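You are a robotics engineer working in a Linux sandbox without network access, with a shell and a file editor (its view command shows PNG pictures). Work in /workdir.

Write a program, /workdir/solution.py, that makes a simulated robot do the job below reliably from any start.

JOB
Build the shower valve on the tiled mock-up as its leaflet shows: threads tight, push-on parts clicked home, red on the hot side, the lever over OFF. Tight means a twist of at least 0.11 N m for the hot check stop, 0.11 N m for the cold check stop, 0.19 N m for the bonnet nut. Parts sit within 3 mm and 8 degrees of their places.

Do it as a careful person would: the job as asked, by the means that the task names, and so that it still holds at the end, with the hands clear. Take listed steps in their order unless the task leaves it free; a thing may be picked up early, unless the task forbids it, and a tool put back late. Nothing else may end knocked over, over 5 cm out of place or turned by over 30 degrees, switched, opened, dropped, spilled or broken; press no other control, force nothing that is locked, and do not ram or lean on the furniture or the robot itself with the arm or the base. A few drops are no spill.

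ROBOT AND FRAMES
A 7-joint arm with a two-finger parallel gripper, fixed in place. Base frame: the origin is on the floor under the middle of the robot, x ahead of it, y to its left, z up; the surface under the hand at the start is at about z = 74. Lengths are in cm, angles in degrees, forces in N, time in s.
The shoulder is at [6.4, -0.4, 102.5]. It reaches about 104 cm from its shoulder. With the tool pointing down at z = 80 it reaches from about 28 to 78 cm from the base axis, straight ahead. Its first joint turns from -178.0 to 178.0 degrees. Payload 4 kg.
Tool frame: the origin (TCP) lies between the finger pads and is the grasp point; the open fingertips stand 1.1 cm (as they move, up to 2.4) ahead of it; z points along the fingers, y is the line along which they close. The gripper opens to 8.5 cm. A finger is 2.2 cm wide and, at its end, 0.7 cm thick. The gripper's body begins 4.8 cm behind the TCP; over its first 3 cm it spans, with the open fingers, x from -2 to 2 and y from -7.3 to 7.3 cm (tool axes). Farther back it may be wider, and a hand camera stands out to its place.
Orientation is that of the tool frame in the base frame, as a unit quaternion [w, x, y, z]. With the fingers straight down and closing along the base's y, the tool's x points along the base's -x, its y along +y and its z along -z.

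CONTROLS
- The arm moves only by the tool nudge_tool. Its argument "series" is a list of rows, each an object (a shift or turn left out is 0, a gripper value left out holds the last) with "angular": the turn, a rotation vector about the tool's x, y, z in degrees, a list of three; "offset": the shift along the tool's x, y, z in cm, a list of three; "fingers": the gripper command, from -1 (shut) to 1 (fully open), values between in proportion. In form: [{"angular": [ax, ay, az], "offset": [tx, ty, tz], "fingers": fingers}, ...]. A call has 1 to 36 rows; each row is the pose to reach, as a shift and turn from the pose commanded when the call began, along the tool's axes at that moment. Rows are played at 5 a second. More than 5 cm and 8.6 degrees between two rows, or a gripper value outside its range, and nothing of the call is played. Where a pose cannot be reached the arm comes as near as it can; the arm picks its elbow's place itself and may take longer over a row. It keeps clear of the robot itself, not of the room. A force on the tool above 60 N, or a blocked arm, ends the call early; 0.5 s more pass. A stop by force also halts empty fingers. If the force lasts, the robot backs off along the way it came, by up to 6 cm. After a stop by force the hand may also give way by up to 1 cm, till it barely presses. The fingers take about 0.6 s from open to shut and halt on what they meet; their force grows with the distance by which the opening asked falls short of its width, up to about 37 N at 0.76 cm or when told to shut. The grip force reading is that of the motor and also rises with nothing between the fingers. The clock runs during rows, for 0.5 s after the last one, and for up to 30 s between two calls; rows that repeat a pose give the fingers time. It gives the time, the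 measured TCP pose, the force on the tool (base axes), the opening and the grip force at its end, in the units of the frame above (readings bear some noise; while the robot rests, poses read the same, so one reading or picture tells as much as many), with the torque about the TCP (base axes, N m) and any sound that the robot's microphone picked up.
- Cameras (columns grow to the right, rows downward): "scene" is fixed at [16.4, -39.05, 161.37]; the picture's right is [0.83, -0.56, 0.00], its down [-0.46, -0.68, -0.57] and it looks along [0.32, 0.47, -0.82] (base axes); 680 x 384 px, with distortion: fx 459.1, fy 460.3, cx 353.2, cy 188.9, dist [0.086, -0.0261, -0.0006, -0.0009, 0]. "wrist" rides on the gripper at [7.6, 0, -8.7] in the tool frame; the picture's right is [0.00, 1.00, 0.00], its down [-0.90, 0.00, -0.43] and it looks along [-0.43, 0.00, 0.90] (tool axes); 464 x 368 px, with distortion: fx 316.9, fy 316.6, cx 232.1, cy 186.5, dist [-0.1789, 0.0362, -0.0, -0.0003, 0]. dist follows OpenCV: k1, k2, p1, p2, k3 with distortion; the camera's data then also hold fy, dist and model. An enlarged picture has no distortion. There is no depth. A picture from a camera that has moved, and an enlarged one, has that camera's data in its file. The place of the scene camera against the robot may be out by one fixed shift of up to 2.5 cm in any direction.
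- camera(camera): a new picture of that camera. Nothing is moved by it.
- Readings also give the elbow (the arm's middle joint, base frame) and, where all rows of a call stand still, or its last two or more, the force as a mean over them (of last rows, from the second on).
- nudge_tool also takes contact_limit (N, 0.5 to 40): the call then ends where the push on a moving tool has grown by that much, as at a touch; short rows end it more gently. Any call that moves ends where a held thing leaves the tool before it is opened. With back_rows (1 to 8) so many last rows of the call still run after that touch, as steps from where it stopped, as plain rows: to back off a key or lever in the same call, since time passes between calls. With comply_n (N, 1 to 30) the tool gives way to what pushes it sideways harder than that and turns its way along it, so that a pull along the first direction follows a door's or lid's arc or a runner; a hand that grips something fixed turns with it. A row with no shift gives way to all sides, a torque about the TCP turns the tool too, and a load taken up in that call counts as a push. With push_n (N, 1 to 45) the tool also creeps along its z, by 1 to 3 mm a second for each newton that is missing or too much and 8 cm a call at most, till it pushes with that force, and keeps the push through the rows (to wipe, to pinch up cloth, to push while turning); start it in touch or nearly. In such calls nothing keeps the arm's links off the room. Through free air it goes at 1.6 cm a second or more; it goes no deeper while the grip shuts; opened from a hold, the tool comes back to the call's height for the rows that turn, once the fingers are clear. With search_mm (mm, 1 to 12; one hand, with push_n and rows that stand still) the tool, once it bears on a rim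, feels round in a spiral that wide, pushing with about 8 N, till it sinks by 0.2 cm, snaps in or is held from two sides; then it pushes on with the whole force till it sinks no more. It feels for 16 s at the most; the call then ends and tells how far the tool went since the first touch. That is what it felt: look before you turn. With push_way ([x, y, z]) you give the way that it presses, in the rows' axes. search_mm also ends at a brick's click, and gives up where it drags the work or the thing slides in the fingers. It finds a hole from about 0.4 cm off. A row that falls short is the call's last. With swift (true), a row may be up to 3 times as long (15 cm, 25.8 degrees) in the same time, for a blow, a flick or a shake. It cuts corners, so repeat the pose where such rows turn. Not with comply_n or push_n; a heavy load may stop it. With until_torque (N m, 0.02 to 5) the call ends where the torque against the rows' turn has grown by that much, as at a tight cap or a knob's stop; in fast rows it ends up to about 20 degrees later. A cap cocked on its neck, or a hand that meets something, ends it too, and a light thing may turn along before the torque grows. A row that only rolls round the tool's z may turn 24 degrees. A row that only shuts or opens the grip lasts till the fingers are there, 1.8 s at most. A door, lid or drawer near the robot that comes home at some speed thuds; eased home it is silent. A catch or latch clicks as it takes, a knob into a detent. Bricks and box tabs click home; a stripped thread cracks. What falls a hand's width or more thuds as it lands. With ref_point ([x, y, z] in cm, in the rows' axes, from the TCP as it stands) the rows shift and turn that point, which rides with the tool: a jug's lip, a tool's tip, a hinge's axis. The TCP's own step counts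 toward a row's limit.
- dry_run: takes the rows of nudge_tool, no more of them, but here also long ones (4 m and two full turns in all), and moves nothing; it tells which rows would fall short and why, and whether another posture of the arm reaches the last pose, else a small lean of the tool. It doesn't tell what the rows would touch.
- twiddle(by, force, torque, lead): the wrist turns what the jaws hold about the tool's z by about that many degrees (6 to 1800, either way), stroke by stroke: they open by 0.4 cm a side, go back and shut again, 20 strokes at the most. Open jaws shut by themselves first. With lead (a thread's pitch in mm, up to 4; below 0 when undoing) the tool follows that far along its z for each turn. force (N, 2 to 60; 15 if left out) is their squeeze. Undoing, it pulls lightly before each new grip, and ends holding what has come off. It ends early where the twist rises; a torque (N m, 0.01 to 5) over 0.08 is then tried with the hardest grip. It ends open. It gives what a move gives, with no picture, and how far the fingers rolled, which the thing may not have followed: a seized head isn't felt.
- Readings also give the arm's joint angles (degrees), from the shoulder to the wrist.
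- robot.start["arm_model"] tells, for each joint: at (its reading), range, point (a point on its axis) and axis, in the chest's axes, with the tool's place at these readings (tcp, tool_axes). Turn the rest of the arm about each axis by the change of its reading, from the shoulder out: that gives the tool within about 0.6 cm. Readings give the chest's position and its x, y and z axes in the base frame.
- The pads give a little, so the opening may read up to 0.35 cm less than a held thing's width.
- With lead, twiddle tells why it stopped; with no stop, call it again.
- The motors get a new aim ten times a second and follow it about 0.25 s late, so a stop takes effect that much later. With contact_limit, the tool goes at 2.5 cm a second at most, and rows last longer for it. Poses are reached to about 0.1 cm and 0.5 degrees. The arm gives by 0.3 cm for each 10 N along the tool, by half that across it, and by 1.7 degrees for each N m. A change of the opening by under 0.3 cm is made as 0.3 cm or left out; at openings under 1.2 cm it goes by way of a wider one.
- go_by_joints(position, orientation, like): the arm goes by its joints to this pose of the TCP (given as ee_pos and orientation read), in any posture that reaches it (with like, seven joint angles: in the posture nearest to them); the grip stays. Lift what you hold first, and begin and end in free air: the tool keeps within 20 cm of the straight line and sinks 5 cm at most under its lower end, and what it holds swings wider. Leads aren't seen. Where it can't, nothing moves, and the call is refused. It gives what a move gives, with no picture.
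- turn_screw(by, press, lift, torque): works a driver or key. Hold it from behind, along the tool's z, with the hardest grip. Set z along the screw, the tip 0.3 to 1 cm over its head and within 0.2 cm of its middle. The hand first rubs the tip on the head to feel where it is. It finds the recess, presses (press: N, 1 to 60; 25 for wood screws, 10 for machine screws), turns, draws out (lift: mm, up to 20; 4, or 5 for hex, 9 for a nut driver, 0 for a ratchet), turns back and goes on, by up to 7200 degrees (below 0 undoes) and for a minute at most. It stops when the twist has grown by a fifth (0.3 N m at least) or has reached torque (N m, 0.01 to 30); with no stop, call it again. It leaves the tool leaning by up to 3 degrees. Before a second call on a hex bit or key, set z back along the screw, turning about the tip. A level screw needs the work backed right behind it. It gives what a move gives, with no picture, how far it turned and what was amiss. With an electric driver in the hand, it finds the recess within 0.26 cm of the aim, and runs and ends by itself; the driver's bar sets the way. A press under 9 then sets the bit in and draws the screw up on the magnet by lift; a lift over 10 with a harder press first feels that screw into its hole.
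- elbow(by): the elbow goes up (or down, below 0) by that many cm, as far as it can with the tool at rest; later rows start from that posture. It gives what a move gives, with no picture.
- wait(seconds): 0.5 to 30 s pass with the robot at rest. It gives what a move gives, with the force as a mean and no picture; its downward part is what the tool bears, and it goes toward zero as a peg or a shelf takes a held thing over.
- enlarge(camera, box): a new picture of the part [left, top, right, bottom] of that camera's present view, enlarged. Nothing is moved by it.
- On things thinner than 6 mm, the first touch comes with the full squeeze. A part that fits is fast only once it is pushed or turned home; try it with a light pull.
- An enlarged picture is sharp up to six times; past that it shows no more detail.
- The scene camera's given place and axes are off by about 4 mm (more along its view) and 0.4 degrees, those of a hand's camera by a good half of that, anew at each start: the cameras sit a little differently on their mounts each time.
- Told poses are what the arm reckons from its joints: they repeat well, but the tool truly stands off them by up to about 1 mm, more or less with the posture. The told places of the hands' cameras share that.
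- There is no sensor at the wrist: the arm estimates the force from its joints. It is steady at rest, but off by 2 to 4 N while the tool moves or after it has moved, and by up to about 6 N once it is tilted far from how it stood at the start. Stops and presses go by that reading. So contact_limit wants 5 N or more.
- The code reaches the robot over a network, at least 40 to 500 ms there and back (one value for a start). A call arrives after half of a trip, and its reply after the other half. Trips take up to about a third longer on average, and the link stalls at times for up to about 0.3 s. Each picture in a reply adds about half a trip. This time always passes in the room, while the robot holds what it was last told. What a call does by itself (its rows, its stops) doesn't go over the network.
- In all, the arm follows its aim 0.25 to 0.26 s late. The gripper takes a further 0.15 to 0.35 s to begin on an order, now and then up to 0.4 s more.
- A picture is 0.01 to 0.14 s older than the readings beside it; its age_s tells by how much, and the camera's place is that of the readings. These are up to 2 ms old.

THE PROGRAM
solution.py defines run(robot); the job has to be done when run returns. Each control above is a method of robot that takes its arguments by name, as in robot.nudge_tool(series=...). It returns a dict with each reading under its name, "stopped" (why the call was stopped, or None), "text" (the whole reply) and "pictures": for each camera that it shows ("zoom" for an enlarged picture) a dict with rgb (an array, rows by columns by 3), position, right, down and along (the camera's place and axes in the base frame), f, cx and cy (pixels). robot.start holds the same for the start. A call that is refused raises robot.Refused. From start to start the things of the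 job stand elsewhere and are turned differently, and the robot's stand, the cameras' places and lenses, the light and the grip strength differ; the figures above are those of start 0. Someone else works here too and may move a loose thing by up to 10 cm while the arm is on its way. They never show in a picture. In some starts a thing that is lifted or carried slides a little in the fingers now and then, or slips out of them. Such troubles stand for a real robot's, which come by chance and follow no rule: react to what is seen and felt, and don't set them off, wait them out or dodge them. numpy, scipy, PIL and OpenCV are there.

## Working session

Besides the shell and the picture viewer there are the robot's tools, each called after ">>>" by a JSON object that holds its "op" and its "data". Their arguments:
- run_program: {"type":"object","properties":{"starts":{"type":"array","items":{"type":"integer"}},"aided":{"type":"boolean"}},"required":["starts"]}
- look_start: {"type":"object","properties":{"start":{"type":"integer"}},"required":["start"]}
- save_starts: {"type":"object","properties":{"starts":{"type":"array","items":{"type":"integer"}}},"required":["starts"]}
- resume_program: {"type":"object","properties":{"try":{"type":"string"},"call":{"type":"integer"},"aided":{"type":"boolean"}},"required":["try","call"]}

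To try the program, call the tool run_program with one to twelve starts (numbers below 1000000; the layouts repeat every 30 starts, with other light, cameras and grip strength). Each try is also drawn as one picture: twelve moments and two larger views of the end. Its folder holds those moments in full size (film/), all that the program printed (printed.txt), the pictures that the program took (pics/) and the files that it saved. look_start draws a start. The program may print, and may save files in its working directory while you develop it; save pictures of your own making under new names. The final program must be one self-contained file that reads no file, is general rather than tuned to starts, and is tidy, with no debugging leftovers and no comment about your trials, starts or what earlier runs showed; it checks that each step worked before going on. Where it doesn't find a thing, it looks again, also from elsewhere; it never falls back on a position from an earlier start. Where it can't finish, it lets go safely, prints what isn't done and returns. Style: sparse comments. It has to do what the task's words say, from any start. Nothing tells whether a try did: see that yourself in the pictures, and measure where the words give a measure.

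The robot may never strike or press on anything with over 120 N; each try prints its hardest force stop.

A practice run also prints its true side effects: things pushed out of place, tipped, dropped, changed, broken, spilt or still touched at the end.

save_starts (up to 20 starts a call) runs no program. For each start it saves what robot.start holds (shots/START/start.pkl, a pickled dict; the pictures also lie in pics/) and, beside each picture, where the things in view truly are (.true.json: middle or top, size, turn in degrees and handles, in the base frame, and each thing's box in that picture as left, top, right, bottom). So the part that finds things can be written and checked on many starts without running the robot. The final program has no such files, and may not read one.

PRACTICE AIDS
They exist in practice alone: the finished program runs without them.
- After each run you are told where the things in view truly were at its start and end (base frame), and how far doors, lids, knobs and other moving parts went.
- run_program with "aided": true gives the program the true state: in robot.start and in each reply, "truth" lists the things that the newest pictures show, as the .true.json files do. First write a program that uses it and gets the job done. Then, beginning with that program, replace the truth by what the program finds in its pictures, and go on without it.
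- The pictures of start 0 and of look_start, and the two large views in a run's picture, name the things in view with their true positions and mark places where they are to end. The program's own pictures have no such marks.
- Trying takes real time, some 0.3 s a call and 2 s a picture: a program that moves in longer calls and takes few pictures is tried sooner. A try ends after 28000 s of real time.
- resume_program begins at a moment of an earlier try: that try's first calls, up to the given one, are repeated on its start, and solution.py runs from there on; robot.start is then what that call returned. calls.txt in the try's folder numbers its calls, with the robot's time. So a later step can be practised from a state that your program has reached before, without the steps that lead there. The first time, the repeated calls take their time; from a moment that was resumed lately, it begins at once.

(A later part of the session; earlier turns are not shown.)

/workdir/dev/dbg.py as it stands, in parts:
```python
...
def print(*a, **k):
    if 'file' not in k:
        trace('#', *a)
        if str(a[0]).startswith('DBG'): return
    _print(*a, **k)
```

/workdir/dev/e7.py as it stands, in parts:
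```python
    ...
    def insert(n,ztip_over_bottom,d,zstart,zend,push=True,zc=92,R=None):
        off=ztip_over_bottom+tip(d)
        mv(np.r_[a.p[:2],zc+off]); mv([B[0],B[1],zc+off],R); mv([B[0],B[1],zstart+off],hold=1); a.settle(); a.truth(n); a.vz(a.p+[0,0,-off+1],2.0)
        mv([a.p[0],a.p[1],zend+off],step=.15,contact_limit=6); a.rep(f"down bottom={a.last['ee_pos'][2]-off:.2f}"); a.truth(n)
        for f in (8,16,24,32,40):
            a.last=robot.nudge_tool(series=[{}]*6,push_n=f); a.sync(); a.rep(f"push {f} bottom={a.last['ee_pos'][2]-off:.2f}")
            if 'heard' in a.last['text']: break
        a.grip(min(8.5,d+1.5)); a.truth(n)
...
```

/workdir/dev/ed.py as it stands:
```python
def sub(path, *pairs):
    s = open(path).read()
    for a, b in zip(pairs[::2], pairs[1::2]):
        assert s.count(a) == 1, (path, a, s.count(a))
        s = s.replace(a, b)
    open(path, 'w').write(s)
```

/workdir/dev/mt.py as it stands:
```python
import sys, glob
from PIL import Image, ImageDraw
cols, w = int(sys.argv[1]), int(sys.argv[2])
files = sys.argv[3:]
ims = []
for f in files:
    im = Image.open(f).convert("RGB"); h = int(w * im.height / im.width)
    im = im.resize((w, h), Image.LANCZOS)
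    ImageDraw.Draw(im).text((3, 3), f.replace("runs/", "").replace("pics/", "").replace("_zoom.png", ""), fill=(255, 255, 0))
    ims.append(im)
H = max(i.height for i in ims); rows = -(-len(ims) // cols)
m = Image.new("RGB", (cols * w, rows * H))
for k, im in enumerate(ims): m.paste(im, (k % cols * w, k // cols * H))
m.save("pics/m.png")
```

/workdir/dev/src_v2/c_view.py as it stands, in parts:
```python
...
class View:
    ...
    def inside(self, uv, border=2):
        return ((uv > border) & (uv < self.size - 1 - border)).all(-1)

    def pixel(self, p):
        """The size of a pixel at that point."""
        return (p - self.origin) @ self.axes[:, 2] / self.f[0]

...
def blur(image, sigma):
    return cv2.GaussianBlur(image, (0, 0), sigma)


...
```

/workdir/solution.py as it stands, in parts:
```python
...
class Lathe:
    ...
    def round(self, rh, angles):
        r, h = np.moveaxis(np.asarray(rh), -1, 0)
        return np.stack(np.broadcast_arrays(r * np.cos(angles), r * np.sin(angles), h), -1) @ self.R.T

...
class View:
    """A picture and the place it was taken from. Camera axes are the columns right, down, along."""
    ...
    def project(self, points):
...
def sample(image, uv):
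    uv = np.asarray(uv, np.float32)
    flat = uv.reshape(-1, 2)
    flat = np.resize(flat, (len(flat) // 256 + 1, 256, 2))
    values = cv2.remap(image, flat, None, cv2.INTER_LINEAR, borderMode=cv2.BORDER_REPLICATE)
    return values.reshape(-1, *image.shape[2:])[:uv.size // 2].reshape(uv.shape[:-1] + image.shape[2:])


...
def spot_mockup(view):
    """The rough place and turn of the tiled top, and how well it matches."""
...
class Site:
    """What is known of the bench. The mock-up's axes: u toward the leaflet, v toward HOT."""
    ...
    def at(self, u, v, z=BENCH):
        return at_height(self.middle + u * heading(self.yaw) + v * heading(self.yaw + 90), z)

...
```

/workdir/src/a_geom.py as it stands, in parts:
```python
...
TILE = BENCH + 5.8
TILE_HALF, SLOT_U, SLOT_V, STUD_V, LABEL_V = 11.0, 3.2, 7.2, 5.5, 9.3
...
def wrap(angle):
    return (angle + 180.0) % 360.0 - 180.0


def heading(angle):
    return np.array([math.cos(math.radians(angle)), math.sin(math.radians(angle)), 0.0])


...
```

View /workdir/runs/037_start178/film.png

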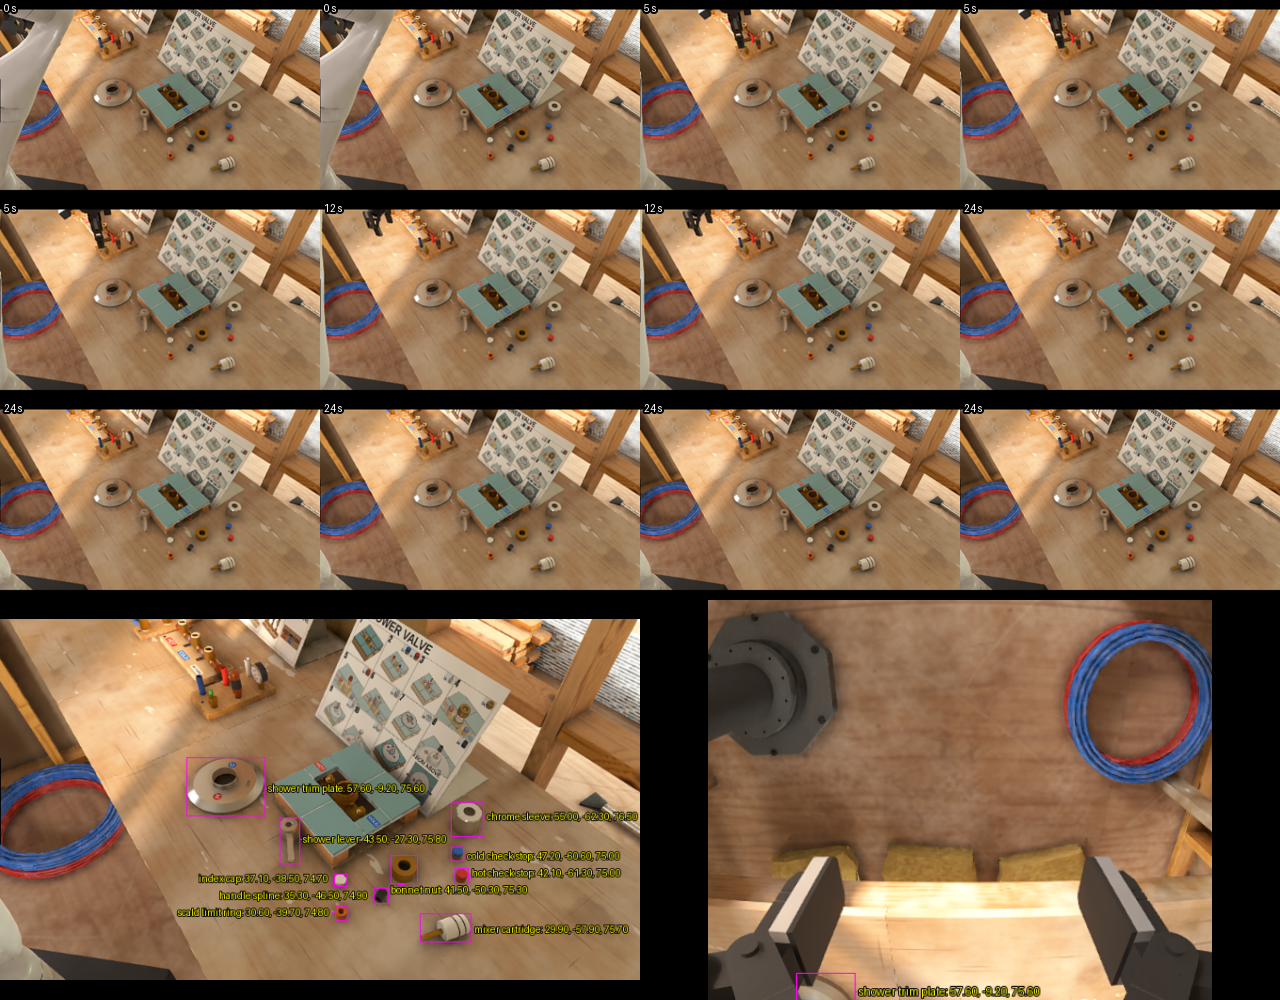

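```bash
cd /workdir && cat src/c_view.py; cd runs/037_start178/pics; python3 ../../../dev/mt.py 2>/dev/null; cd /workdir; python3 dev/mt.py 3 520 runs/037_start178/pics/000_scene.png runs/037_start178/pics/000_wrist.png runs/037_start178/pics/005_wrist.png runs/037_start178/pics/008_wrist.png runs/037_start178/pics/010_wrist.png runs/037_start178/pics/013_wrist.png; cat runs/037_start178/pics/000_scene.json
```

```text
# ---------------------------------------------------------------- pictures

class View:
    """A picture and the place it was taken from. Camera axes are the columns right, down, along."""

    def __init__(self, picture):
        self.rgb = picture["rgb"].astype(np.float32)
        self.told = np.array(picture["position"]), np.column_stack([picture[k] for k in ("right", "down", "along")])
        self.origin, self.axes = self.told
        self.f = np.array([picture["f"], picture.get("fy", picture["f"])])
        self.middle = np.array([picture["cx"], picture["cy"]]) - 0.5
        self.dist = np.array(picture.get("dist", np.zeros(5)), float)
        self.size = np.array(self.rgb.shape[1::-1])
        self.log = np.log(self.rgb + 12)
        self.fields = {}

    def mount(self, shift, error):
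        """Corrects the told place by a shift in base axes and an error (move, turn) in the camera's axes."""
        origin, axes = self.told
        self.origin = origin - shift + axes @ error[:3]
        self.axes = axes @ turn(error[3:], 1)
        R = axes @ LENS_AXES.T
        self.tool = origin - shift - R @ LENS, R
        return self

    def project(self, points):
        local = (points - self.origin) @ self.axes
        xy = local[..., :2] / np.maximum(local[..., 2:], 0.1)
        if self.dist.any():
            k1, k2, p1, p2, _ = self.dist
            x, y = xy[..., 0], xy[..., 1]
            r2 = np.minimum(x * x + y * y, 1.5)
            skew = np.stack([2 * p1 * x * y + p2 * (r2 + 2 * x * x), p1 * (r2 + 2 * y * y) + 2 * p2 * x * y], -1)
            xy = xy * (1 + k1 * r2 + k2 * r2 * r2)[..., None] + np.clip(skew, -0.01, 0.01)
        return xy * self.f + self.middle

    def on_plane(self, uv, z):
        xy = (np.asarray(uv, float) - self.middle) / self.f
        xy = cv2.undistortPoints(xy.reshape(-1, 1, 2), np.eye(3), self.dist).reshape(xy.shape)
        rays = xy @ self.axes[:, :2].T + self.axes[:, 2]
        return self.origin + rays * (z - self.origin[2]) / rays[..., 2:]

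    def inside(self, uv, border=2):
        return ((uv > border) & (uv < self.size - 1 - border)).all(-1)

    def pixel(self, p):
        """The size of a pixel at that point."""
        return (p - self.origin) @ self.axes[:, 2] / self.f[0]

    def normals(self, points, pieces):
        uv = self.project(points)
        along = unit(self.project(points + 0.1 * pieces) - uv)
        return uv, along[..., ::-1] * [1, -1]

    def shows(self, points):
        """Which points are in the picture and not behind the fingers, the leaflet or the mock-up."""
        x, y, z = np.moveaxis((points - self.tool[0]) @ self.tool[1] - LENS, -1, 0)
        seen = self.inside(self.project(points))
        for face in (1.3, 0, -1.3):
            share = (LENS[0] - face) / np.maximum(-x, 1e-6)
            out, back = abs(y * share) - self.opening / 2, fingertip(self.opening) - LENS[2] - z * share
            seen &= ~((share < 1) & (back > -0.2) & (out > -0.1) & (out < 1.1 + 0.5 * back))
        if self.site.leaflet:
            foot, yaw = self.site.leaflet
            sheet = turn(UP, yaw) @ turn([0, 1, 0], -math.degrees(math.atan2(LEAFLET_RISE, LEAFLET_RUN)))
            eye, local = (self.origin - foot) @ sheet, (points - foot) @ sheet
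            up, v, _ = np.moveaxis(eye + (local - eye) * eye[2] / np.maximum(eye[2] - local[..., 2:], 0.01), -1, 0)
            seen &= (local[..., 2] > -0.5) | (abs(v) > LEAFLET_HALF) | (up < 0) | (up > math.hypot(LEAFLET_RUN, LEAFLET_RISE))
        share = (TILE - points[..., 2:]) / (self.origin[2] - points[..., 2:])
        u, v = abs(self.site.place(points + share * (self.origin - points)))
        return seen & ((share[..., 0] < 0.03) | (np.maximum(u, v) > TILE_HALF) | (u < SLOT_U) & (v < SLOT_V))

    def field(self, sigma):
        sigma = round(max(sigma, 0.8), 1)
        if sigma not in self.fields:
            self.fields[sigma] = edge_field(self.rgb, sigma)
        return self.fields[sigma]


def sample(image, uv):
    uv = np.asarray(uv, np.float32)
    flat = uv.reshape(-1, 2)
    flat = np.resize(flat, (len(flat) // 256 + 1, 256, 2))
    values = cv2.remap(image, flat, None, cv2.INTER_LINEAR, borderMode=cv2.BORDER_REPLICATE)
    return values.reshape(-1, *image.shape[2:])[:uv.size // 2].reshape(uv.shape[:-1] + image.shape[2:])


def blur(image, sigma):
    return cv2.GaussianBlur(image, (0, 0), sigma)


def peak(values, steps):
    """The place and height of each row's highest value, between the steps."""
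    i = np.clip(values.argmax(1), 1, len(steps) - 2)
    a, b, c = (values[np.arange(len(values)), i + k] for k in (-1, 0, 1))
    shift = np.clip((a - c) / np.minimum(2 * (a - 2 * b + c), -1e-9), -1, 1)
    return steps[i] + shift * (steps[1] - steps[0]), np.where(b >= np.maximum(a, c), b, 0)


def spot_mockup(view):
    """The rough place and turn of the tiled top, and how well it matches."""
    cell, corner = 0.5, np.array([-20.0, -100.0])
    grid = np.stack(np.meshgrid(np.arange(260), np.arange(400), indexing="ij"), -1) * cell + corner
    uv = view.project(np.dstack([grid, np.full(grid.shape[:2], TILE)]))
    red, green, blue = np.moveaxis(sample(view.log, uv) * view.inside(uv)[..., None], -1, 0)
    teal = np.clip((green - red) / 0.07, 0, 1) * np.clip((green - blue) / 0.04 + 3, 0, 1)
    x, y = np.mgrid[-36:37, -36:37] * cell
    best = (-1.0,)
    for yaw in range(0, 180, 3):
        c, s, _ = heading(yaw)
        u, v = abs(x * c + y * s), abs(y * c - x * s)
        slot, far = (u < SLOT_U) & (v < SLOT_V), np.maximum(u, v)
        tile, rim = (far < TILE_HALF) & ~slot, (far > TILE_HALF) & (far < TILE_HALF + 2)
        kernel = tile / tile.sum() - 0.4 * slot / slot.sum() - 0.4 * rim / rim.sum()
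        score = cv2.filter2D(teal, -1, kernel.astype(np.float32))
        best = max(best, (float(score.max()), int(score.argmax()), yaw))
    score, index, yaw = best
    middle = at_height(grid.reshape(-1, 2)[index], TILE)
    labels = middle + np.outer([LABEL_V, -LABEL_V], heading(yaw + 90))
    hot, cold = sample(blur(view.log[..., 0] - view.log[..., 2], 0.5 / view.pixel(middle)), view.project(labels))
    return score * (abs(hot - cold) > 0.25), middle, yaw if hot > cold else yaw - 180


def find_label(view, middle, yaw, side):
    """Where the HOT (side 1) or the COLD (side -1) label lies in the picture; None if it is not seen whole."""
    u, v = heading(yaw), heading(yaw + 90)
    place = at_height(middle, TILE + 0.03) + side * LABEL_V * v
    steps = np.arange(-70, 71) * 0.05
    grid = place + steps[:, None, None] * u + steps[:, None] * v
    ink = sample(view.rgb[..., 1 - side] - view.rgb[..., 1], view.project(grid))
    inside, around = (cv2.boxFilter(ink, -1, size) for size in ((61, 29), (65, 45)))
    i, j = np.add(np.unravel_index((inside - around)[35:-35, 25:-25].argmax(), (71, 91)), (35, 25))
    place = grid[i, j]
    if not view.shows(place + np.array([a * u + b * v for a in (-1.2, 1.2) for b in (-2, 2)])).all():
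        return None
    ink, steps = blur(view.rgb[..., 1 - side] - view.rgb[..., 1], 0.8), np.linspace(-0.4, 0.4, 41)
    for across, along, half, length in [(u, v, 0.7, 1.2), (v, u, 1.5, 0.45)] * 2:
        line = place + np.linspace(-length, length, 15)[:, None] * along
        out = (half + steps[:, None, None]) * across
        sides = np.array([sample(ink, view.project(line + s * out)).mean(1) for s in (1, -1)])
        offsets, falls = peak(-np.gradient(ndimage.gaussian_filter1d(sides, 25 * view.pixel(place)), axis=1), steps)
        if falls.min() <= 0 or abs(offsets.mean()) > 0.12 or np.ptp(sides, axis=1).min() < 25:
            return None
        place = place + across * (offsets[0] - offsets[1]) / 2
    return view.project(place)


def fit_mockup(views, middle, yaw):
    """Fits the mock-up's place and the hand camera's mounting error to the labels as seen from several sides."""
    shift = np.median([v.mount(np.zeros(3), np.zeros(6)).tool[0] - v.reading for v in views], axis=0)

    def misfit(x, found):
        rows = [(view.mount(shift, x[3:]).on_plane(uv, TILE + 0.03) - side * LABEL_V * heading(x[2] + 90))[:2] - x[:2]
                for view, side, uv in found]
        return np.concatenate(rows + [x[3:] * 0.1])

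    x = np.r_[middle[:2], yaw, np.zeros(6)]
    for scale in (0.3, 0.1):
        found = [(view, side, find_label(view.mount(shift, x[3:]), x, x[2], side)) for view in views for side in (1, -1)]
        found = [row for row in found if row[2] is not None]
        fit = least_squares(misfit, x, args=(found,), loss="cauchy", f_scale=scale)
        x = fit.x
    print("DBG fit", x.round(2), len(found), np.sqrt(np.mean(fit.fun[:-6] ** 2)).round(3))
    if (abs(fit.fun[:-6]) < 0.1).sum() < 14:
        raise Trouble("the labels do not fit their pictures")
    return at_height(x, TILE), x[2], shift, x[3:]
{"position": [-10.78, -44.06, 154.6], "right": [0.178, -0.984, 0.0], "down": [-0.745, -0.1347, -0.6533], "along": [0.6429, 0.1163, -0.7571], "f": 495.4, "cx": 353.2, "cy": 188.9, "fy": 496.7, "dist": [0.086, -0.0261, -0.0006, -0.0009, 0], "model": "radial", "age_s": 0.015}
```

View /workdir/pics/m.png

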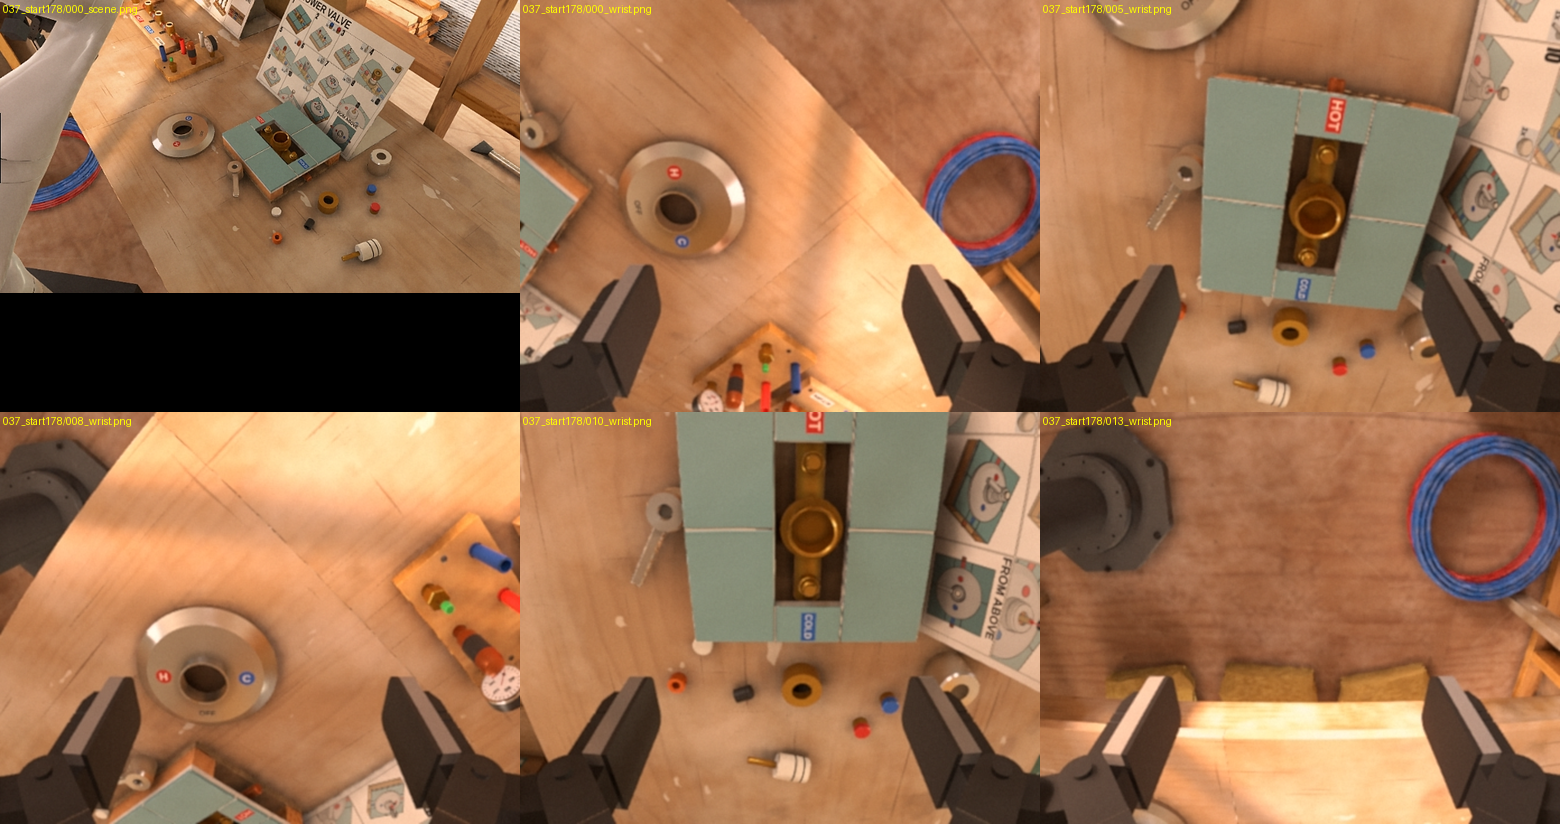

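```bash
cd /workdir && ls dev; ls shots | wc -l; ls runs | wc -l; cat > /tmp/m1.py <<'E'
import json, sys, numpy as np
from PIL import Image
sys.path.insert(0,'/workdir')
import solution as S
def load(f):
    d=json.load(open(f.replace('.png','.json'))); d['rgb']=np.array(Image.open(f).convert('RGB')); return S.View(d)
for n in ('000_scene','005_wrist','010_wrist'):
    v=load(f'/workdir/runs/037_start178/pics/{n}.png')
    s,m,y=S.spot_mockup(v)
    site=S.Site(m,y)
    t=S.sample(v.log,v.project(np.array([site.at(u,w,S.TILE) for u in (-6,6) for w in (-6,-3,3,6)])))
    b=S.sample(v.log,v.project(np.array([site.at(-22,w) for w in (-12,-6,0,6)])))
    t=np.median(t,0); b=np.median(b,0)
    print(n,round(s,2),m,y,'tile g-r %.3f g-b %.3f'%(t[1]-t[0],t[1]-t[2]),'bench g-r %.3f g-b %.3f'%(b[1]-b[0],b[1]-b[2]))
E
python3 /tmp/m1.py
```

```text
c1.py
c2.py
c3.py
corner.py
data.py
dbg.py
drop.py
e1.py
e2.py
e3.py
e4.py
e5.py
e6.py
e7.py
ed.py
f2.py
final_v1.py
final_v2.py
final_v3.py
fitdims.py
flip.py
g1.py
g2.py
g3.py
g4.py
g5.py
g6.py
g7.py
g8.py
g9.py
h1.py
h2.py
h3.py
h4.py
h5.py
h6.py
h7.py
hid.py
k1.py
lib0.py
mt.py
off.py
old.py
p1.py
p2.py
p3.py
p4.py
p5.py
p6.py
pipe.py
pipe2.py
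q1.py
q2.py
q3.py
q4.py
r1.py
r2.py
show.sh
slide.py
slips.py
spin.py
src_v2
sv.py
t1.py
t2.py
t3.py
t4.py
tr.py
twist.py
v1.py
v10.py
v11.py
v12.py
v2.py
v3.py
v4.py
v5.py
v6.py
v7.py
v8.py
v9.py
x_held0.pkl
x_held1.pkl
x_told.pkl
x_tool.pkl
20
164
000_scene 0.85 [ 54.  -35.5  79.8] -45 tile g-r 0.093 g-b 0.140 bench g-r -0.298 g-b 0.325
005_wrist 0.31 [ 55.  -37.   79.8] -45 tile g-r 0.028 g-b 0.166 bench g-r -0.337 g-b 0.336
010_wrist 0.36 [ 55.  -37.   79.8] -48 tile g-r 0.030 g-b 0.167 bench g-r -0.358 g-b 0.371
```

```bash
cd /workdir && nproc && cat > dev/mock1.py <<'E'
import json, sys, glob, os, pickle, numpy as np, cv2
from PIL import Image
from multiprocessing import Pool
sys.path.insert(0,'/workdir/dev')
import final_v3 as S
cv2.setNumThreads(1)
def load(f):
    d=json.load(open(f.replace('.png','.json'))); d['rgb']=np.array(Image.open(f).convert('RGB')); return S.View(d)
def one(d):
    fs=sorted(glob.glob(d+'/pics/*_wrist.png'))
    if len(fs)<3 or not os.path.exists(d+'/pics/000_scene.png'): return None
    out=[]
    for f in (d+'/pics/000_scene.png',fs[1]):
        v=load(f); s,m,y=S.spot_mockup(v); site=S.Site(m,y)
        t=np.median(S.sample(v.log,v.project(np.array([site.at(u,w,S.TILE) for u in (-6,6) for w in (-6,-3,3,6)]))),0)
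        out.append((f,s,m,y,t))
    return out
if __name__=='__main__':
    seen={}
    for d in sorted(glob.glob('/workdir/runs/*_start*')):
        n=int(d.split('start')[1])
        if int(d.split('/')[-1][:3])>=15 and 'resum' not in d: seen.setdefault(n,[]).append(d)
    ds=[v[-1] if n>100 else v[0] for n,v in seen.items()]
    with Pool(4) as p: rows=[r for r in p.map(one,ds) if r]
    pickle.dump(rows,open('/workdir/dev/mock1.pkl','wb'))
    for a,b in rows:
        print(a[0].split('/')[3], *['| %.2f %s %4d  g-r %.2f g-b %.2f g %3.0f'%(s,m[:2],y,t[1]-t[0],t[1]-t[2],np.exp(t[1])-12) for f,s,m,y,t in (a,b)])
E
python3 dev/mock1.py
```

```text
2
015_start0 | 0.96 [59.5  9.5]    0  g-r 0.18 g-b 0.09 g 128 | 0.95 [60.  8.]    0  g-r 0.14 g-b 0.10 g 137
015_start1 | 0.95 [60.5 -3. ]    0  g-r 0.17 g-b 0.04 g 121 | 0.94 [60.  -1.5]    0  g-r 0.21 g-b -0.01 g 127
015_start11 | 0.96 [61.5 -7.5]    0  g-r 0.16 g-b 0.09 g 123 | 0.95 [60. -7.]    0  g-r 0.15 g-b 0.10 g 142
015_start2 | 0.94 [65.   1.5]    0  g-r 0.11 g-b 0.10 g 132 | 0.95 [65.   3.5]    0  g-r 0.12 g-b 0.08 g 158
019_start3 | 0.90 [ 43.5 -46.5]  -45  g-r 0.14 g-b 0.13 g 130 | 0.88 [ 44.5 -47.5]  -45  g-r 0.17 g-b 0.06 g 150
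021_start4 | 0.94 [61.   8.5]    0  g-r 0.21 g-b 0.03 g 145 | 0.94 [60.  8.]    0  g-r 0.20 g-b 0.02 g 145
021_start5 | 0.92 [66.  0.]    0  g-r 0.16 g-b 0.09 g 169 | 0.95 [65.  3.]    0  g-r 0.15 g-b 0.09 g 146
021_start6 | 0.90 [ 50.  -40.5]  -45  g-r 0.16 g-b 0.14 g 120 | 0.88 [ 51.5 -40. ]  -45  g-r 0.16 g-b 0.14 g 141
021_start7 | 0.93 [62. -2.]    0  g-r 0.12 g-b 0.11 g 134 | 0.92 [59.5 -2.5]    0  g-r 0.13 g-b 0.11 g 142
021_start8 | 0.91 [ 56.5 -37. ]  -45  g-r 0.16 g-b 0.11 g 157 | 0.89 [ 55.  -36.5]  -45  g-r 0.13 g-b 0.11 g 195
021_start9 | 0.95 [61. -2.]    0  g-r 0.15 g-b 0.12 g 123 | 0.97 [60.5 -2. ]    0  g-r 0.18 g-b 0.10 g 121
022_start10 | 0.95 [60.5 -1.5]    0  g-r 0.16 g-b 0.04 g 143 | 0.96 [60.  -1.5]    0  g-r 0.15 g-b 0.06 g 163
022_start12 | 0.94 [61.5 10. ]    0  g-r 0.13 g-b 0.09 g 121 | 0.92 [60.5  8.5]    0  g-r 0.16 g-b 0.07 g 149
022_start13 | 0.91 [59.5 -2.5]    0  g-r 0.23 g-b 0.06 g 120 | 0.94 [60.  -1.5]    0  g-r 0.14 g-b 0.11 g 103
022_start14 | 0.93 [61.5 10. ]    0  g-r 0.16 g-b 0.08 g 142 | 0.96 [60.  8.]    0  g-r 0.18 g-b 0.08 g 147
022_start15 | 0.92 [66.5  4.5]    0  g-r 0.16 g-b 0.10 g 128 | 0.95 [65.  3.]    0  g-r 0.14 g-b 0.10 g 147
023_start16 | 0.94 [61.5 27.5]    0  g-r 0.18 g-b 0.05 g 140 | 0.95 [60. 28.]    0  g-r 0.18 g-b 0.07 g 145
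023_start17 | 0.92 [60.   3.5]    0  g-r 0.17 g-b 0.09 g 171 | 0.97 [60.  3.]    0  g-r 0.21 g-b 0.08 g 160
023_start18 | 0.91 [ 49.5 -42. ]  -45  g-r 0.16 g-b 0.05 g 151 | 0.90 [ 47.5 -44. ]  -45  g-r 0.18 g-b 0.02 g 159
023_start19 | 0.94 [62.   9.5]    0  g-r 0.12 g-b 0.13 g 116 | 0.95 [60.  8.]    0  g-r 0.16 g-b 0.13 g 129
024_start30 | 0.92 [59.  8.]    0  g-r 0.15 g-b 0.10 g 111 | 0.94 [60.  8.]    0  g-r 0.14 g-b 0.09 g 147
024_start33 | 0.90 [ 45.  -45.5]  -45  g-r 0.14 g-b 0.11 g 140 | 0.88 [ 45.  -47.5]  -45  g-r 0.15 g-b 0.10 g 137
024_start35 | 0.96 [64.5  5. ]    0  g-r 0.14 g-b 0.07 g 153 | 0.97 [65.  3.]    0  g-r 0.20 g-b 0.04 g 172
024_start41 | 0.93 [59.5 -7.5]    0  g-r 0.20 g-b 0.08 g 137 | 0.95 [60. -7.]    0  g-r 0.14 g-b 0.10 g 151
024_start43 | 0.94 [60. -2.]    0  g-r 0.13 g-b 0.08 g 164 | 0.92 [60. -2.]    0  g-r 0.20 g-b 0.03 g 161
024_start46 | 0.94 [61.5 25.5]    0  g-r 0.22 g-b 0.05 g 143 | 0.96 [60. 28.]    0  g-r 0.22 g-b 0.07 g 130
024_start48 | 0.92 [ 48.5 -45. ]  -45  g-r 0.16 g-b 0.07 g 146 | 0.95 [ 48. -44.]  -45  g-r 0.19 g-b 0.06 g 157
025_start31 | 0.91 [60.  -2.5]    0  g-r 0.17 g-b 0.09 g 120 | 0.96 [60. -2.]    0  g-r 0.20 g-b 0.09 g 124
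025_start32 | 0.87 [66.   4.5]    0  g-r 0.20 g-b 0.04 g 133 | 0.96 [65.   3.5]    0  g-r 0.22 g-b 0.04 g 145
025_start34 | 0.96 [59.   9.5]    0  g-r 0.15 g-b 0.08 g 132 | 0.94 [60.  8.]    0  g-r 0.12 g-b 0.10 g 131
025_start36 | 0.91 [ 54.  -41.5]  -45  g-r 0.18 g-b 0.10 g 105 | 0.94 [ 51.5 -40. ]  -45  g-r 0.19 g-b 0.11 g 120
025_start37 | 0.94 [60.5 -2.5]    0  g-r 0.17 g-b 0.10 g 109 | 0.95 [59.5 -2.5]    0  g-r 0.20 g-b 0.09 g 125
025_start38 | 0.60 [ 54.5 -37.5]  -45  g-r 0.07 g-b 0.09 g  88 | 0.90 [ 55.5 -36.5]  -45  g-r 0.21 g-b 0.08 g 165
025_start42 | 0.96 [59.5  8.5]    0  g-r 0.13 g-b 0.13 g 172 | 0.96 [60.  8.]    0  g-r 0.12 g-b 0.13 g 172
025_start45 | 0.93 [66.  4.]    0  g-r 0.22 g-b 0.06 g 119 | 0.93 [65.  3.]    0  g-r 0.28 g-b -0.00 g 146
027_start62 | 0.96 [67.  3.]    0  g-r 0.15 g-b 0.07 g 163 | 0.96 [64.5  3. ]    0  g-r 0.17 g-b 0.07 g 158
027_start63 | 0.90 [ 45.5 -48.5]  -45  g-r 0.22 g-b -0.02 g 163 | 0.90 [ 44.5 -47. ]  -45  g-r 0.21 g-b -0.00 g 159
027_start64 | 0.93 [59.5  6. ]    0  g-r 0.16 g-b 0.05 g 184 | 0.95 [60.  8.]    0  g-r 0.15 g-b 0.05 g 156
027_start65 | 0.89 [66.  4.]    0  g-r 0.18 g-b 0.04 g 141 | 0.97 [65.  3.]    0  g-r 0.17 g-b 0.05 g 164
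027_start66 | 0.90 [ 51.5 -39.5]  -45  g-r 0.12 g-b 0.10 g 145 | 0.91 [ 51.5 -40.5]  -45  g-r 0.17 g-b 0.09 g 130
027_start69 | 0.87 [62. -2.]    0  g-r 0.12 g-b 0.16 g 109 | 0.95 [60.  -1.5]    0  g-r 0.19 g-b 0.09 g 136
027_start71 | 0.92 [59.5 -9.5]    0  g-r 0.19 g-b 0.04 g 175 | 0.96 [60. -7.]    0  g-r 0.21 g-b 0.02 g 141
027_start72 | 0.96 [62.5  8.5]    0  g-r 0.16 g-b 0.13 g 114 | 0.95 [60.  8.]    0  g-r 0.16 g-b 0.11 g 133
027_start73 | 0.94 [59.5 -4.5]    0  g-r 0.12 g-b 0.10 g 128 | 0.97 [60. -2.]    0  g-r 0.19 g-b 0.06 g 132
027_start74 | 0.95 [58.5  7.5]    0  g-r 0.20 g-b -0.00 g 155 | 0.94 [60.  8.]    0  g-r 0.20 g-b -0.00 g 146
028_start60 | 0.96 [59.5  7. ]    0  g-r 0.17 g-b 0.06 g 159 | 0.95 [60.  8.]    0  g-r 0.13 g-b 0.07 g 155
028_start75 | 0.95 [64.5  0.5]    0  g-r 0.15 g-b 0.13 g 142 | 0.94 [64.5  3. ]    0  g-r 0.15 g-b 0.14 g 154
028_start76 | 0.95 [61.5 29. ]    0  g-r 0.18 g-b 0.08 g 106 | 0.96 [60. 28.]    0  g-r 0.19 g-b 0.08 g 114
028_start77 | 0.94 [59.  3.]    0  g-r 0.21 g-b 0.03 g 133 | 0.96 [60.   3.5]    0  g-r 0.24 g-b -0.02 g 162
028_start78 | 0.90 [ 49.5 -44. ]  -45  g-r 0.16 g-b 0.13 g 166 | 0.90 [ 48. -44.]  -45  g-r 0.17 g-b 0.11 g 150
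028_start95 | 0.96 [66.  4.]    0  g-r 0.16 g-b 0.04 g 209 | 0.95 [65.   3.5]    0  g-r 0.15 g-b 0.02 g 173
029_start39 | 0.92 [60. -1.]    0  g-r 0.18 g-b 0.02 g 117 | 0.96 [60. -2.]    0  g-r 0.20 g-b 0.03 g 129
029_start40 | 0.90 [62.  -0.5]    0  g-r 0.19 g-b 0.09 g 142 | 0.96 [60. -2.]    0  g-r 0.16 g-b 0.06 g 158
029_start44 | 0.95 [61.   9.5]    0  g-r 0.14 g-b 0.09 g 164 | 0.94 [59.5  8. ]    0  g-r 0.13 g-b 0.07 g 155
029_start47 | 0.95 [60.   3.5]    0  g-r 0.14 g-b 0.10 g 120 | 0.91 [60.  3.]    0  g-r 0.19 g-b 0.09 g 117
029_start49 | 0.97 [62.5  8.5]    0  g-r 0.16 g-b 0.03 g 159 | 0.95 [60.   8.5]    0  g-r 0.17 g-b 0.03 g 197
030_start20 | 0.88 [62.5  9. ]    0  g-r 0.26 g-b -0.03 g 140 | 0.95 [60.  8.]    0  g-r 0.21 g-b 0.01 g 170
030_start21 | 0.74 [62.  27.5]    0  g-r 0.06 g-b 0.13 g 154 | 0.96 [59.5 28. ]    0  g-r 0.19 g-b 0.06 g 157
030_start22 | 0.91 [ 50.5 -41.5]  -45  g-r 0.14 g-b 0.09 g 146 | 0.87 [ 52. -40.]  -45  g-r 0.11 g-b 0.11 g 171
030_start23 | 0.89 [ 49.5 -41. ]  -45  g-r 0.13 g-b 0.08 g 119 | 0.90 [ 52. -40.]  -45  g-r 0.16 g-b 0.04 g 152
030_start24 | 0.95 [65.5  3. ]    0  g-r 0.21 g-b 0.04 g 149 | 0.97 [65.   3.5]    0  g-r 0.18 g-b 0.05 g 151
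030_start25 | 0.96 [67.  23.5]    0  g-r 0.14 g-b 0.15 g 139 | 0.93 [65. 23.]    0  g-r 0.14 g-b 0.14 g 172
030_start26 | 0.91 [60.5 -6.5]    0  g-r 0.10 g-b 0.12 g 182 | 0.95 [60.  -6.5]    0  g-r 0.13 g-b 0.11 g 141
030_start27 | 0.95 [59.5  8.5]    0  g-r 0.18 g-b 0.09 g 131 | 0.96 [60.   8.5]    0  g-r 0.18 g-b 0.09 g 134
030_start28 | 0.91 [ 55.5 -35.5]  -45  g-r 0.14 g-b 0.09 g 151 | 0.91 [ 55.5 -36.5]  -45  g-r 0.18 g-b 0.09 g 148
030_start29 | 0.94 [58.5 18.5]    0  g-r 0.18 g-b 0.07 g 141 | 0.97 [60. 18.]    0  g-r 0.16 g-b 0.07 g 171
033_start120 | 0.94 [60.5  7.5]    0  g-r 0.15 g-b 0.07 g 148 | 0.96 [60.   8.5]    0  g-r 0.18 g-b 0.04 g 174
033_start121 | 0.96 [59.5 -3. ]    0  g-r 0.15 g-b 0.10 g 125 | 0.96 [60. -2.]    0  g-r 0.19 g-b 0.07 g 145
033_start122 | 0.92 [67.5  4. ]    0  g-r 0.11 g-b 0.09 g 115 | 0.95 [65.  3.]    0  g-r 0.15 g-b 0.07 g 150
033_start123 | 0.90 [ 43. -48.]  -45  g-r 0.17 g-b 0.06 g 149 | 0.88 [ 45.  -47.5]  -42  g-r 0.15 g-b 0.07 g 166
033_start124 | 0.89 [59.  10.5]    0  g-r 0.22 g-b 0.02 g 150 | 0.96 [60.  8.]    0  g-r 0.20 g-b 0.06 g 154
033_start125 | 0.94 [63.  4.]    0  g-r 0.14 g-b 0.10 g 131 | 0.96 [65.  3.]    0  g-r 0.15 g-b 0.08 g 134
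033_start126 | 0.91 [ 55.  -41.5]  -45  g-r 0.17 g-b 0.15 g 121 | 0.91 [ 51.5 -40. ]  -45  g-r 0.14 g-b 0.13 g 109
033_start127 | 0.96 [59.5 -2.5]    0  g-r 0.15 g-b 0.08 g 130 | 0.93 [60.  -1.5]    0  g-r 0.11 g-b 0.09 g 142
033_start128 | 0.89 [ 54.5 -35. ]  -45  g-r 0.11 g-b 0.13 g 154 | 0.93 [ 55.  -36.5]  -45  g-r 0.17 g-b 0.08 g 180
033_start131 | 0.94 [61.  -6.5]    0  g-r 0.13 g-b 0.11 g 112 | 0.95 [60. -7.]    0  g-r 0.17 g-b 0.12 g 132
035_start150 | 0.95 [61.   8.5]    0  g-r 0.16 g-b 0.05 g 156 | 0.96 [60.  8.]    0  g-r 0.16 g-b 0.06 g 157
035_start151 | 0.92 [60.  -1.5]    0  g-r 0.16 g-b 0.09 g 116 | 0.95 [60. -2.]    0  g-r 0.16 g-b 0.09 g 145
035_start152 | 0.93 [66.  2.]    0  g-r 0.13 g-b 0.15 g 110 | 0.94 [65.   2.5]    0  g-r 0.12 g-b 0.14 g 122
035_start153 | 0.88 [ 45.  -46.5]  -45  g-r 0.19 g-b 0.03 g 124 | 0.89 [ 45. -47.]  -45  g-r 0.21 g-b -0.00 g 143
035_start154 | 0.95 [60.5  5.5]    0  g-r 0.16 g-b 0.10 g 166 | 0.95 [60.  8.]    0  g-r 0.16 g-b 0.10 g 169
035_start155 | 0.94 [67.  3.]    0  g-r 0.16 g-b 0.07 g 125 | 0.96 [65.   3.5]    0  g-r 0.16 g-b 0.08 g 140
035_start156 | 0.90 [ 53. -42.]  -45  g-r 0.15 g-b 0.11 g 120 | 0.86 [ 51.5 -40.5]  -45  g-r 0.14 g-b 0.12 g 141
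035_start157 | 0.95 [59.5 -0.5]    0  g-r 0.17 g-b 0.02 g 158 | 0.95 [60.5 -2. ]    0  g-r 0.18 g-b -0.00 g 167
035_start158 | 0.88 [ 53. -38.]  -45  g-r 0.23 g-b 0.01 g 143 | 0.90 [ 55.5 -37. ]  -45  g-r 0.21 g-b 0.02 g 130
035_start159 | 0.96 [59.  -1.5]    0  g-r 0.14 g-b 0.07 g 162 | 0.93 [59.5 -2. ]    0  g-r 0.10 g-b 0.12 g 147
035_start184 | 0.92 [63.   9.5]    0  g-r 0.16 g-b 0.10 g 131 | 0.93 [60.  8.]    0  g-r 0.19 g-b 0.05 g 145
036_start160 | 0.92 [59.5 -1. ]    0  g-r 0.23 g-b 0.03 g 142 | 0.98 [60. -2.]    0  g-r 0.17 g-b 0.04 g 151
036_start161 | 0.94 [61.5 -6.5]    0  g-r 0.19 g-b 0.07 g 148 | 0.96 [60. -7.]    0  g-r 0.19 g-b 0.09 g 135
036_start162 | 0.95 [62.5  9. ]    0  g-r 0.15 g-b 0.13 g 144 | 0.92 [60.5  8.5]    0  g-r 0.18 g-b 0.10 g 151
036_start163 | 0.94 [60. -4.]    0  g-r 0.17 g-b 0.15 g 127 | 0.94 [60. -2.]    0  g-r 0.16 g-b 0.16 g 116
036_start164 | 0.94 [59.5  8. ]    0  g-r 0.13 g-b 0.13 g 116 | 0.96 [60.   7.5]    0  g-r 0.16 g-b 0.09 g 138
036_start165 | 0.91 [66.5  3. ]    0  g-r 0.15 g-b 0.07 g  91 | 0.94 [65.  3.]    0  g-r 0.14 g-b 0.11 g 125
036_start166 | 0.95 [62.  27.5]    0  g-r 0.18 g-b 0.07 g 133 | 0.95 [60. 28.]    0  g-r 0.16 g-b 0.05 g 144
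036_start167 | 0.91 [60.5  5.5]    0  g-r 0.20 g-b 0.08 g 133 | 0.95 [60.   2.5]    0  g-r 0.15 g-b 0.12 g 123
036_start168 | 0.92 [ 47.5 -42.5]  -45  g-r 0.16 g-b 0.12 g 139 | 0.89 [ 48.5 -43.5]  -45  g-r 0.18 g-b 0.09 g 149
036_start169 | 0.94 [62.5  6. ]    0  g-r 0.12 g-b 0.13 g 124 | 0.95 [60.  8.]    0  g-r 0.18 g-b 0.10 g 133
037_start170 | 0.92 [60.   6.5]    0  g-r 0.19 g-b 0.01 g 145 | 0.96 [60.  8.]    0  g-r 0.18 g-b 0.06 g 170
037_start171 | 0.96 [61.  27.5]    0  g-r 0.20 g-b 0.05 g 125 | 0.97 [60. 28.]    0  g-r 0.18 g-b 0.03 g 159
037_start172 | 0.90 [ 50.5 -41.5]  -45  g-r 0.18 g-b 0.10 g 129 | 0.90 [ 51.5 -40.5]  -45  g-r 0.17 g-b 0.11 g 141
037_start173 | 0.83 [ 50. -42.]  -45  g-r 0.08 g-b 0.12 g 178 | 0.91 [ 52.  -40.5]  -45  g-r 0.18 g-b 0.05 g 181
037_start174 | 0.93 [64.5  4. ]    0  g-r 0.17 g-b 0.10 g 146 | 0.96 [65.  3.]    0  g-r 0.17 g-b 0.09 g 142
037_start175 | 0.89 [67.5 23.5]    0  g-r 0.12 g-b 0.11 g 114 | 0.96 [65.  23.5]    0  g-r 0.15 g-b 0.11 g 129
037_start176 | 0.93 [60.5 -5.5]    0  g-r 0.22 g-b 0.08 g 137 | 0.94 [60. -7.]    0  g-r 0.20 g-b 0.08 g 140
037_start177 | 0.94 [61.5  8.5]    0  g-r 0.18 g-b 0.04 g 140 | 0.94 [59.5  8. ]    0  g-r 0.18 g-b 0.02 g 143
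037_start178 | 0.85 [ 54.  -35.5]  -45  g-r 0.09 g-b 0.14 g 119 | 0.31 [ 55. -37.]  -45  g-r 0.03 g-b 0.17 g 138
037_start179 | 0.93 [59. 19.]    0  g-r 0.13 g-b 0.11 g 105 | 0.95 [60. 18.]    0  g-r 0.15 g-b 0.11 g 144
```

```bash
cd /workdir && python3 - <<'E'
import sys
sys.path.insert(0,'dev')
from ed import sub
old=open('src/c_view.py').read()
a=old.index('def spot_mockup'); b=old.index('    score, index, yaw = best')
new='''def spot_mockup(view):
    """The rough place and turn of the tiled top, which is greener than the wood round it, and how well it matches."""
    cell, corner = 0.5, np.array([-20.0, -100.0])
    grid = np.stack(np.meshgrid(np.arange(260), np.arange(400), indexing="ij"), -1) * cell + corner
    uv, tint = view.project(np.dstack([grid, np.full(grid.shape[:2], TILE)])), view.log[..., 1] - view.log[..., 0]
    tint = np.clip(sample(tint, uv) - np.percentile(tint, 25), 0, 0.5) * view.inside(uv)
    x, y = np.mgrid[-30:31, -30:31] * cell
    spread = np.sqrt(cv2.blur(tint ** 2, x.shape) - cv2.blur(tint, x.shape) ** 2 + 0.05 ** 2)
    best = (-1.0,)
    for yaw in range(0, 180, 3):
        c, s, _ = heading(yaw)
        u, v = abs(x * c + y * s), abs(y * c - x * s)
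        tile = np.float32((np.maximum(u, v) < TILE_HALF) & ((u > SLOT_U) | (v > SLOT_V)))
        score = cv2.filter2D(tint, -1, (tile - tile.mean()) / tile.std() / tile.size) / spread
        best = max(best, (float(score.max()), int(score.argmax()), yaw))
'''
open('src/c_view.py','w').write(old[:a]+new+old[b:])
E
cat src/*.py | grep -v DBG > dev/cand.py
cat > dev/mock2.py <<'E'
import json, sys, glob, os, pickle, numpy as np, cv2
from PIL import Image
from multiprocessing import Pool
sys.path.insert(0,'/workdir/dev')
import cand as S
cv2.setNumThreads(1)
def load(f,gain=(1,1,1)):
    d=json.load(open(f.replace('.png','.json'))); d['rgb']=np.clip(np.array(Image.open(f).convert('RGB'))*np.array(gain),0,255).astype(np.uint8); return S.View(d)
GAINS=[(1,1,1),(1.2,1,0.8),(0.8,1,1.2),(0.5,0.5,0.5),(1.5,1.35,1.2)]
def one(row):
    m0,y0=row[1][2],round(row[1][3]/45)*45
    out=[]
    for f in (row[0][0],row[1][0]):
        for g in GAINS:
            s,m,y=S.spot_mockup(load(f,g)); out.append((s,np.linalg.norm(m-m0),abs(S.wrap(y-y0))))
    return out
if __name__=='__main__':
    rows=pickle.load(open('/workdir/dev/mock1.pkl','rb'))
    with Pool(2) as p: r=np.array(p.map(one,rows))
    for i in range(r.shape[1]):
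        print(['scene','wrist'][i//5],GAINS[i%5],'score min %.2f med %.2f'%(r[:,i,0].min(),np.median(r[:,i,0])),'off max %.1f yaw max %d'%(r[:,i,1].max(),r[:,i,2].max()),rows[r[:,i,0].argmin()][0][0].split('/')[3])
E
time python3 dev/mock2.py
```

```text
scene (1, 1, 1) score min 0.72 med 0.87 off max 3.8 yaw max 3 025_start38
scene (1.2, 1, 0.8) score min 0.73 med 0.86 off max 3.8 yaw max 3 025_start38
scene (0.8, 1, 1.2) score min 0.70 med 0.87 off max 3.8 yaw max 3 025_start38
scene (0.5, 0.5, 0.5) score min 0.71 med 0.86 off max 3.8 yaw max 3 025_start38
scene (1.5, 1.35, 1.2) score min 0.57 med 0.86 off max 3.8 yaw max 3 028_start95
wrist (1, 1, 1) score min 0.84 med 0.90 off max 0.5 yaw max 3 035_start156
wrist (1.2, 1, 0.8) score min 0.83 med 0.89 off max 0.5 yaw max 3 030_start22
wrist (0.8, 1, 1.2) score min 0.84 med 0.90 off max 0.5 yaw max 3 035_start156
wrist (0.5, 0.5, 0.5) score min 0.84 med 0.89 off max 0.5 yaw max 3 035_start156
wrist (1.5, 1.35, 1.2) score min 0.68 med 0.89 off max 0.5 yaw max 3 021_start8
real	3m17.471s
user	6m10.048s
sys	0m9.351s
```

```bash
cd /workdir && cat > dev/mock3.py <<'E'
import json, sys, glob, os, pickle, numpy as np, cv2
from multiprocessing import Pool
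sys.path.insert(0,'/workdir/dev')
from mock2 import load, S
def one(row):
    m0,y0=row[1][2],round(row[1][3]/45)*45
    fs=sorted(glob.glob(os.path.dirname(row[0][0])+'/*_wrist.png'))
    out=[]
    for f in [fs[0]]+fs[2:16:1]:
        s,m,y=S.spot_mockup(load(f)); out.append((s,np.linalg.norm(m-m0),abs(S.wrap(y-y0)),f))
    return out
if __name__=='__main__':
    rows=pickle.load(open('/workdir/dev/mock1.pkl','rb'))[-42:]
    with Pool(2) as p: r=[x for o in p.map(one,rows) for x in o]
    wrong=sorted([x for x in r if x[1]>1.5 or x[2]>7],reverse=True)
    right=np.array([x[0] for x in r if not (x[1]>1.5 or x[2]>7)])
    print(len(r),len(wrong),np.percentile(right,[0,5,25,50]))
    for x in wrong[:25]: print('%.2f off %.1f yaw %d'%x[:3],x[3][14:])
E
time python3 dev/mock3.py
```

```text
619 204 [0.         0.39135936 0.563961   0.85558331]
0.65 off 1.0 yaw 180 036_start167/pics/009_wrist.png
0.65 off 1.0 yaw 180 036_start164/pics/011_wrist.png
0.65 off 0.5 yaw 180 037_start179/pics/007_wrist.png
0.64 off 0.5 yaw 180 036_start166/pics/007_wrist.png
0.64 off 0.5 yaw 180 035_start150/pics/011_wrist.png
0.64 off 0.5 yaw 180 037_start176/pics/010_wrist.png
0.64 off 1.0 yaw 180 037_start171/pics/007_wrist.png
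0.64 off 1.0 yaw 180 030_start29/pics/013_wrist.png
0.64 off 0.5 yaw 180 035_start159/pics/007_wrist.png
0.64 off 0.5 yaw 180 036_start163/pics/010_wrist.png
0.63 off 0.5 yaw 180 035_start159/pics/000_wrist.png
0.63 off 0.5 yaw 180 037_start174/pics/007_wrist.png
0.63 off 0.5 yaw 180 033_start131/pics/011_wrist.png
0.63 off 0.5 yaw 180 037_start170/pics/011_wrist.png
0.63 off 0.5 yaw 180 036_start165/pics/012_wrist.png
0.63 off 0.5 yaw 180 033_start127/pics/011_wrist.png
0.63 off 0.5 yaw 180 033_start122/pics/010_wrist.png
0.63 off 0.7 yaw 180 035_start157/pics/013_wrist.png
0.63 off 0.5 yaw 180 035_start155/pics/010_wrist.png
0.63 off 0.7 yaw 180 037_start177/pics/008_wrist.png
0.63 off 0.5 yaw 180 033_start120/pics/010_wrist.png
0.63 off 0.5 yaw 180 036_start160/pics/008_wrist.png
0.62 off 0.5 yaw 180 033_start124/pics/008_wrist.png
0.62 off 0.5 yaw 180 035_start184/pics/008_wrist.png
0.62 off 0.5 yaw 180 035_start151/pics/013_wrist.png
real	2m8.202s
user	3m38.113s
sys	0m7.067s
```

```bash
cd /workdir && python3 dev/mt.py 3 464 runs/036_start167/pics/009_wrist.png runs/036_start164/pics/011_wrist.png runs/035_start159/pics/000_wrist.png; python3 - <<'E'
import sys, numpy as np, pickle
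sys.path.insert(0,'/workdir/dev')
from mock2 import load, S
for f in ('036_start167/pics/009_wrist.png','036_start164/pics/011_wrist.png','035_start159/pics/000_wrist.png'):
    v=load('/workdir/runs/'+f); s,m,y=S.spot_mockup(v)
    uv=v.project(m+np.outer([9.3,-9.3],S.heading(y+90)))
    print(s,m,y,uv.round(),S.sample(S.blur(v.log[...,0]-v.log[...,2],0.5/v.pixel(m)),uv))
E
```

```text
0.6476712226867676 [60.   3.5 79.8] -180 [[220. 388.]
 [211. 158.]] [1.1373402  0.84221494]
0.6467491984367371 [60.   8.5 79.8] -180 [[217. 389.]
 [209. 159.]] [1.2263527  0.83103824]
0.6341326236724854 [59.5 -1.5 79.8] -180 [[-17. 198.]
 [104. 199.]] [1.4708738 0.5666373]
```

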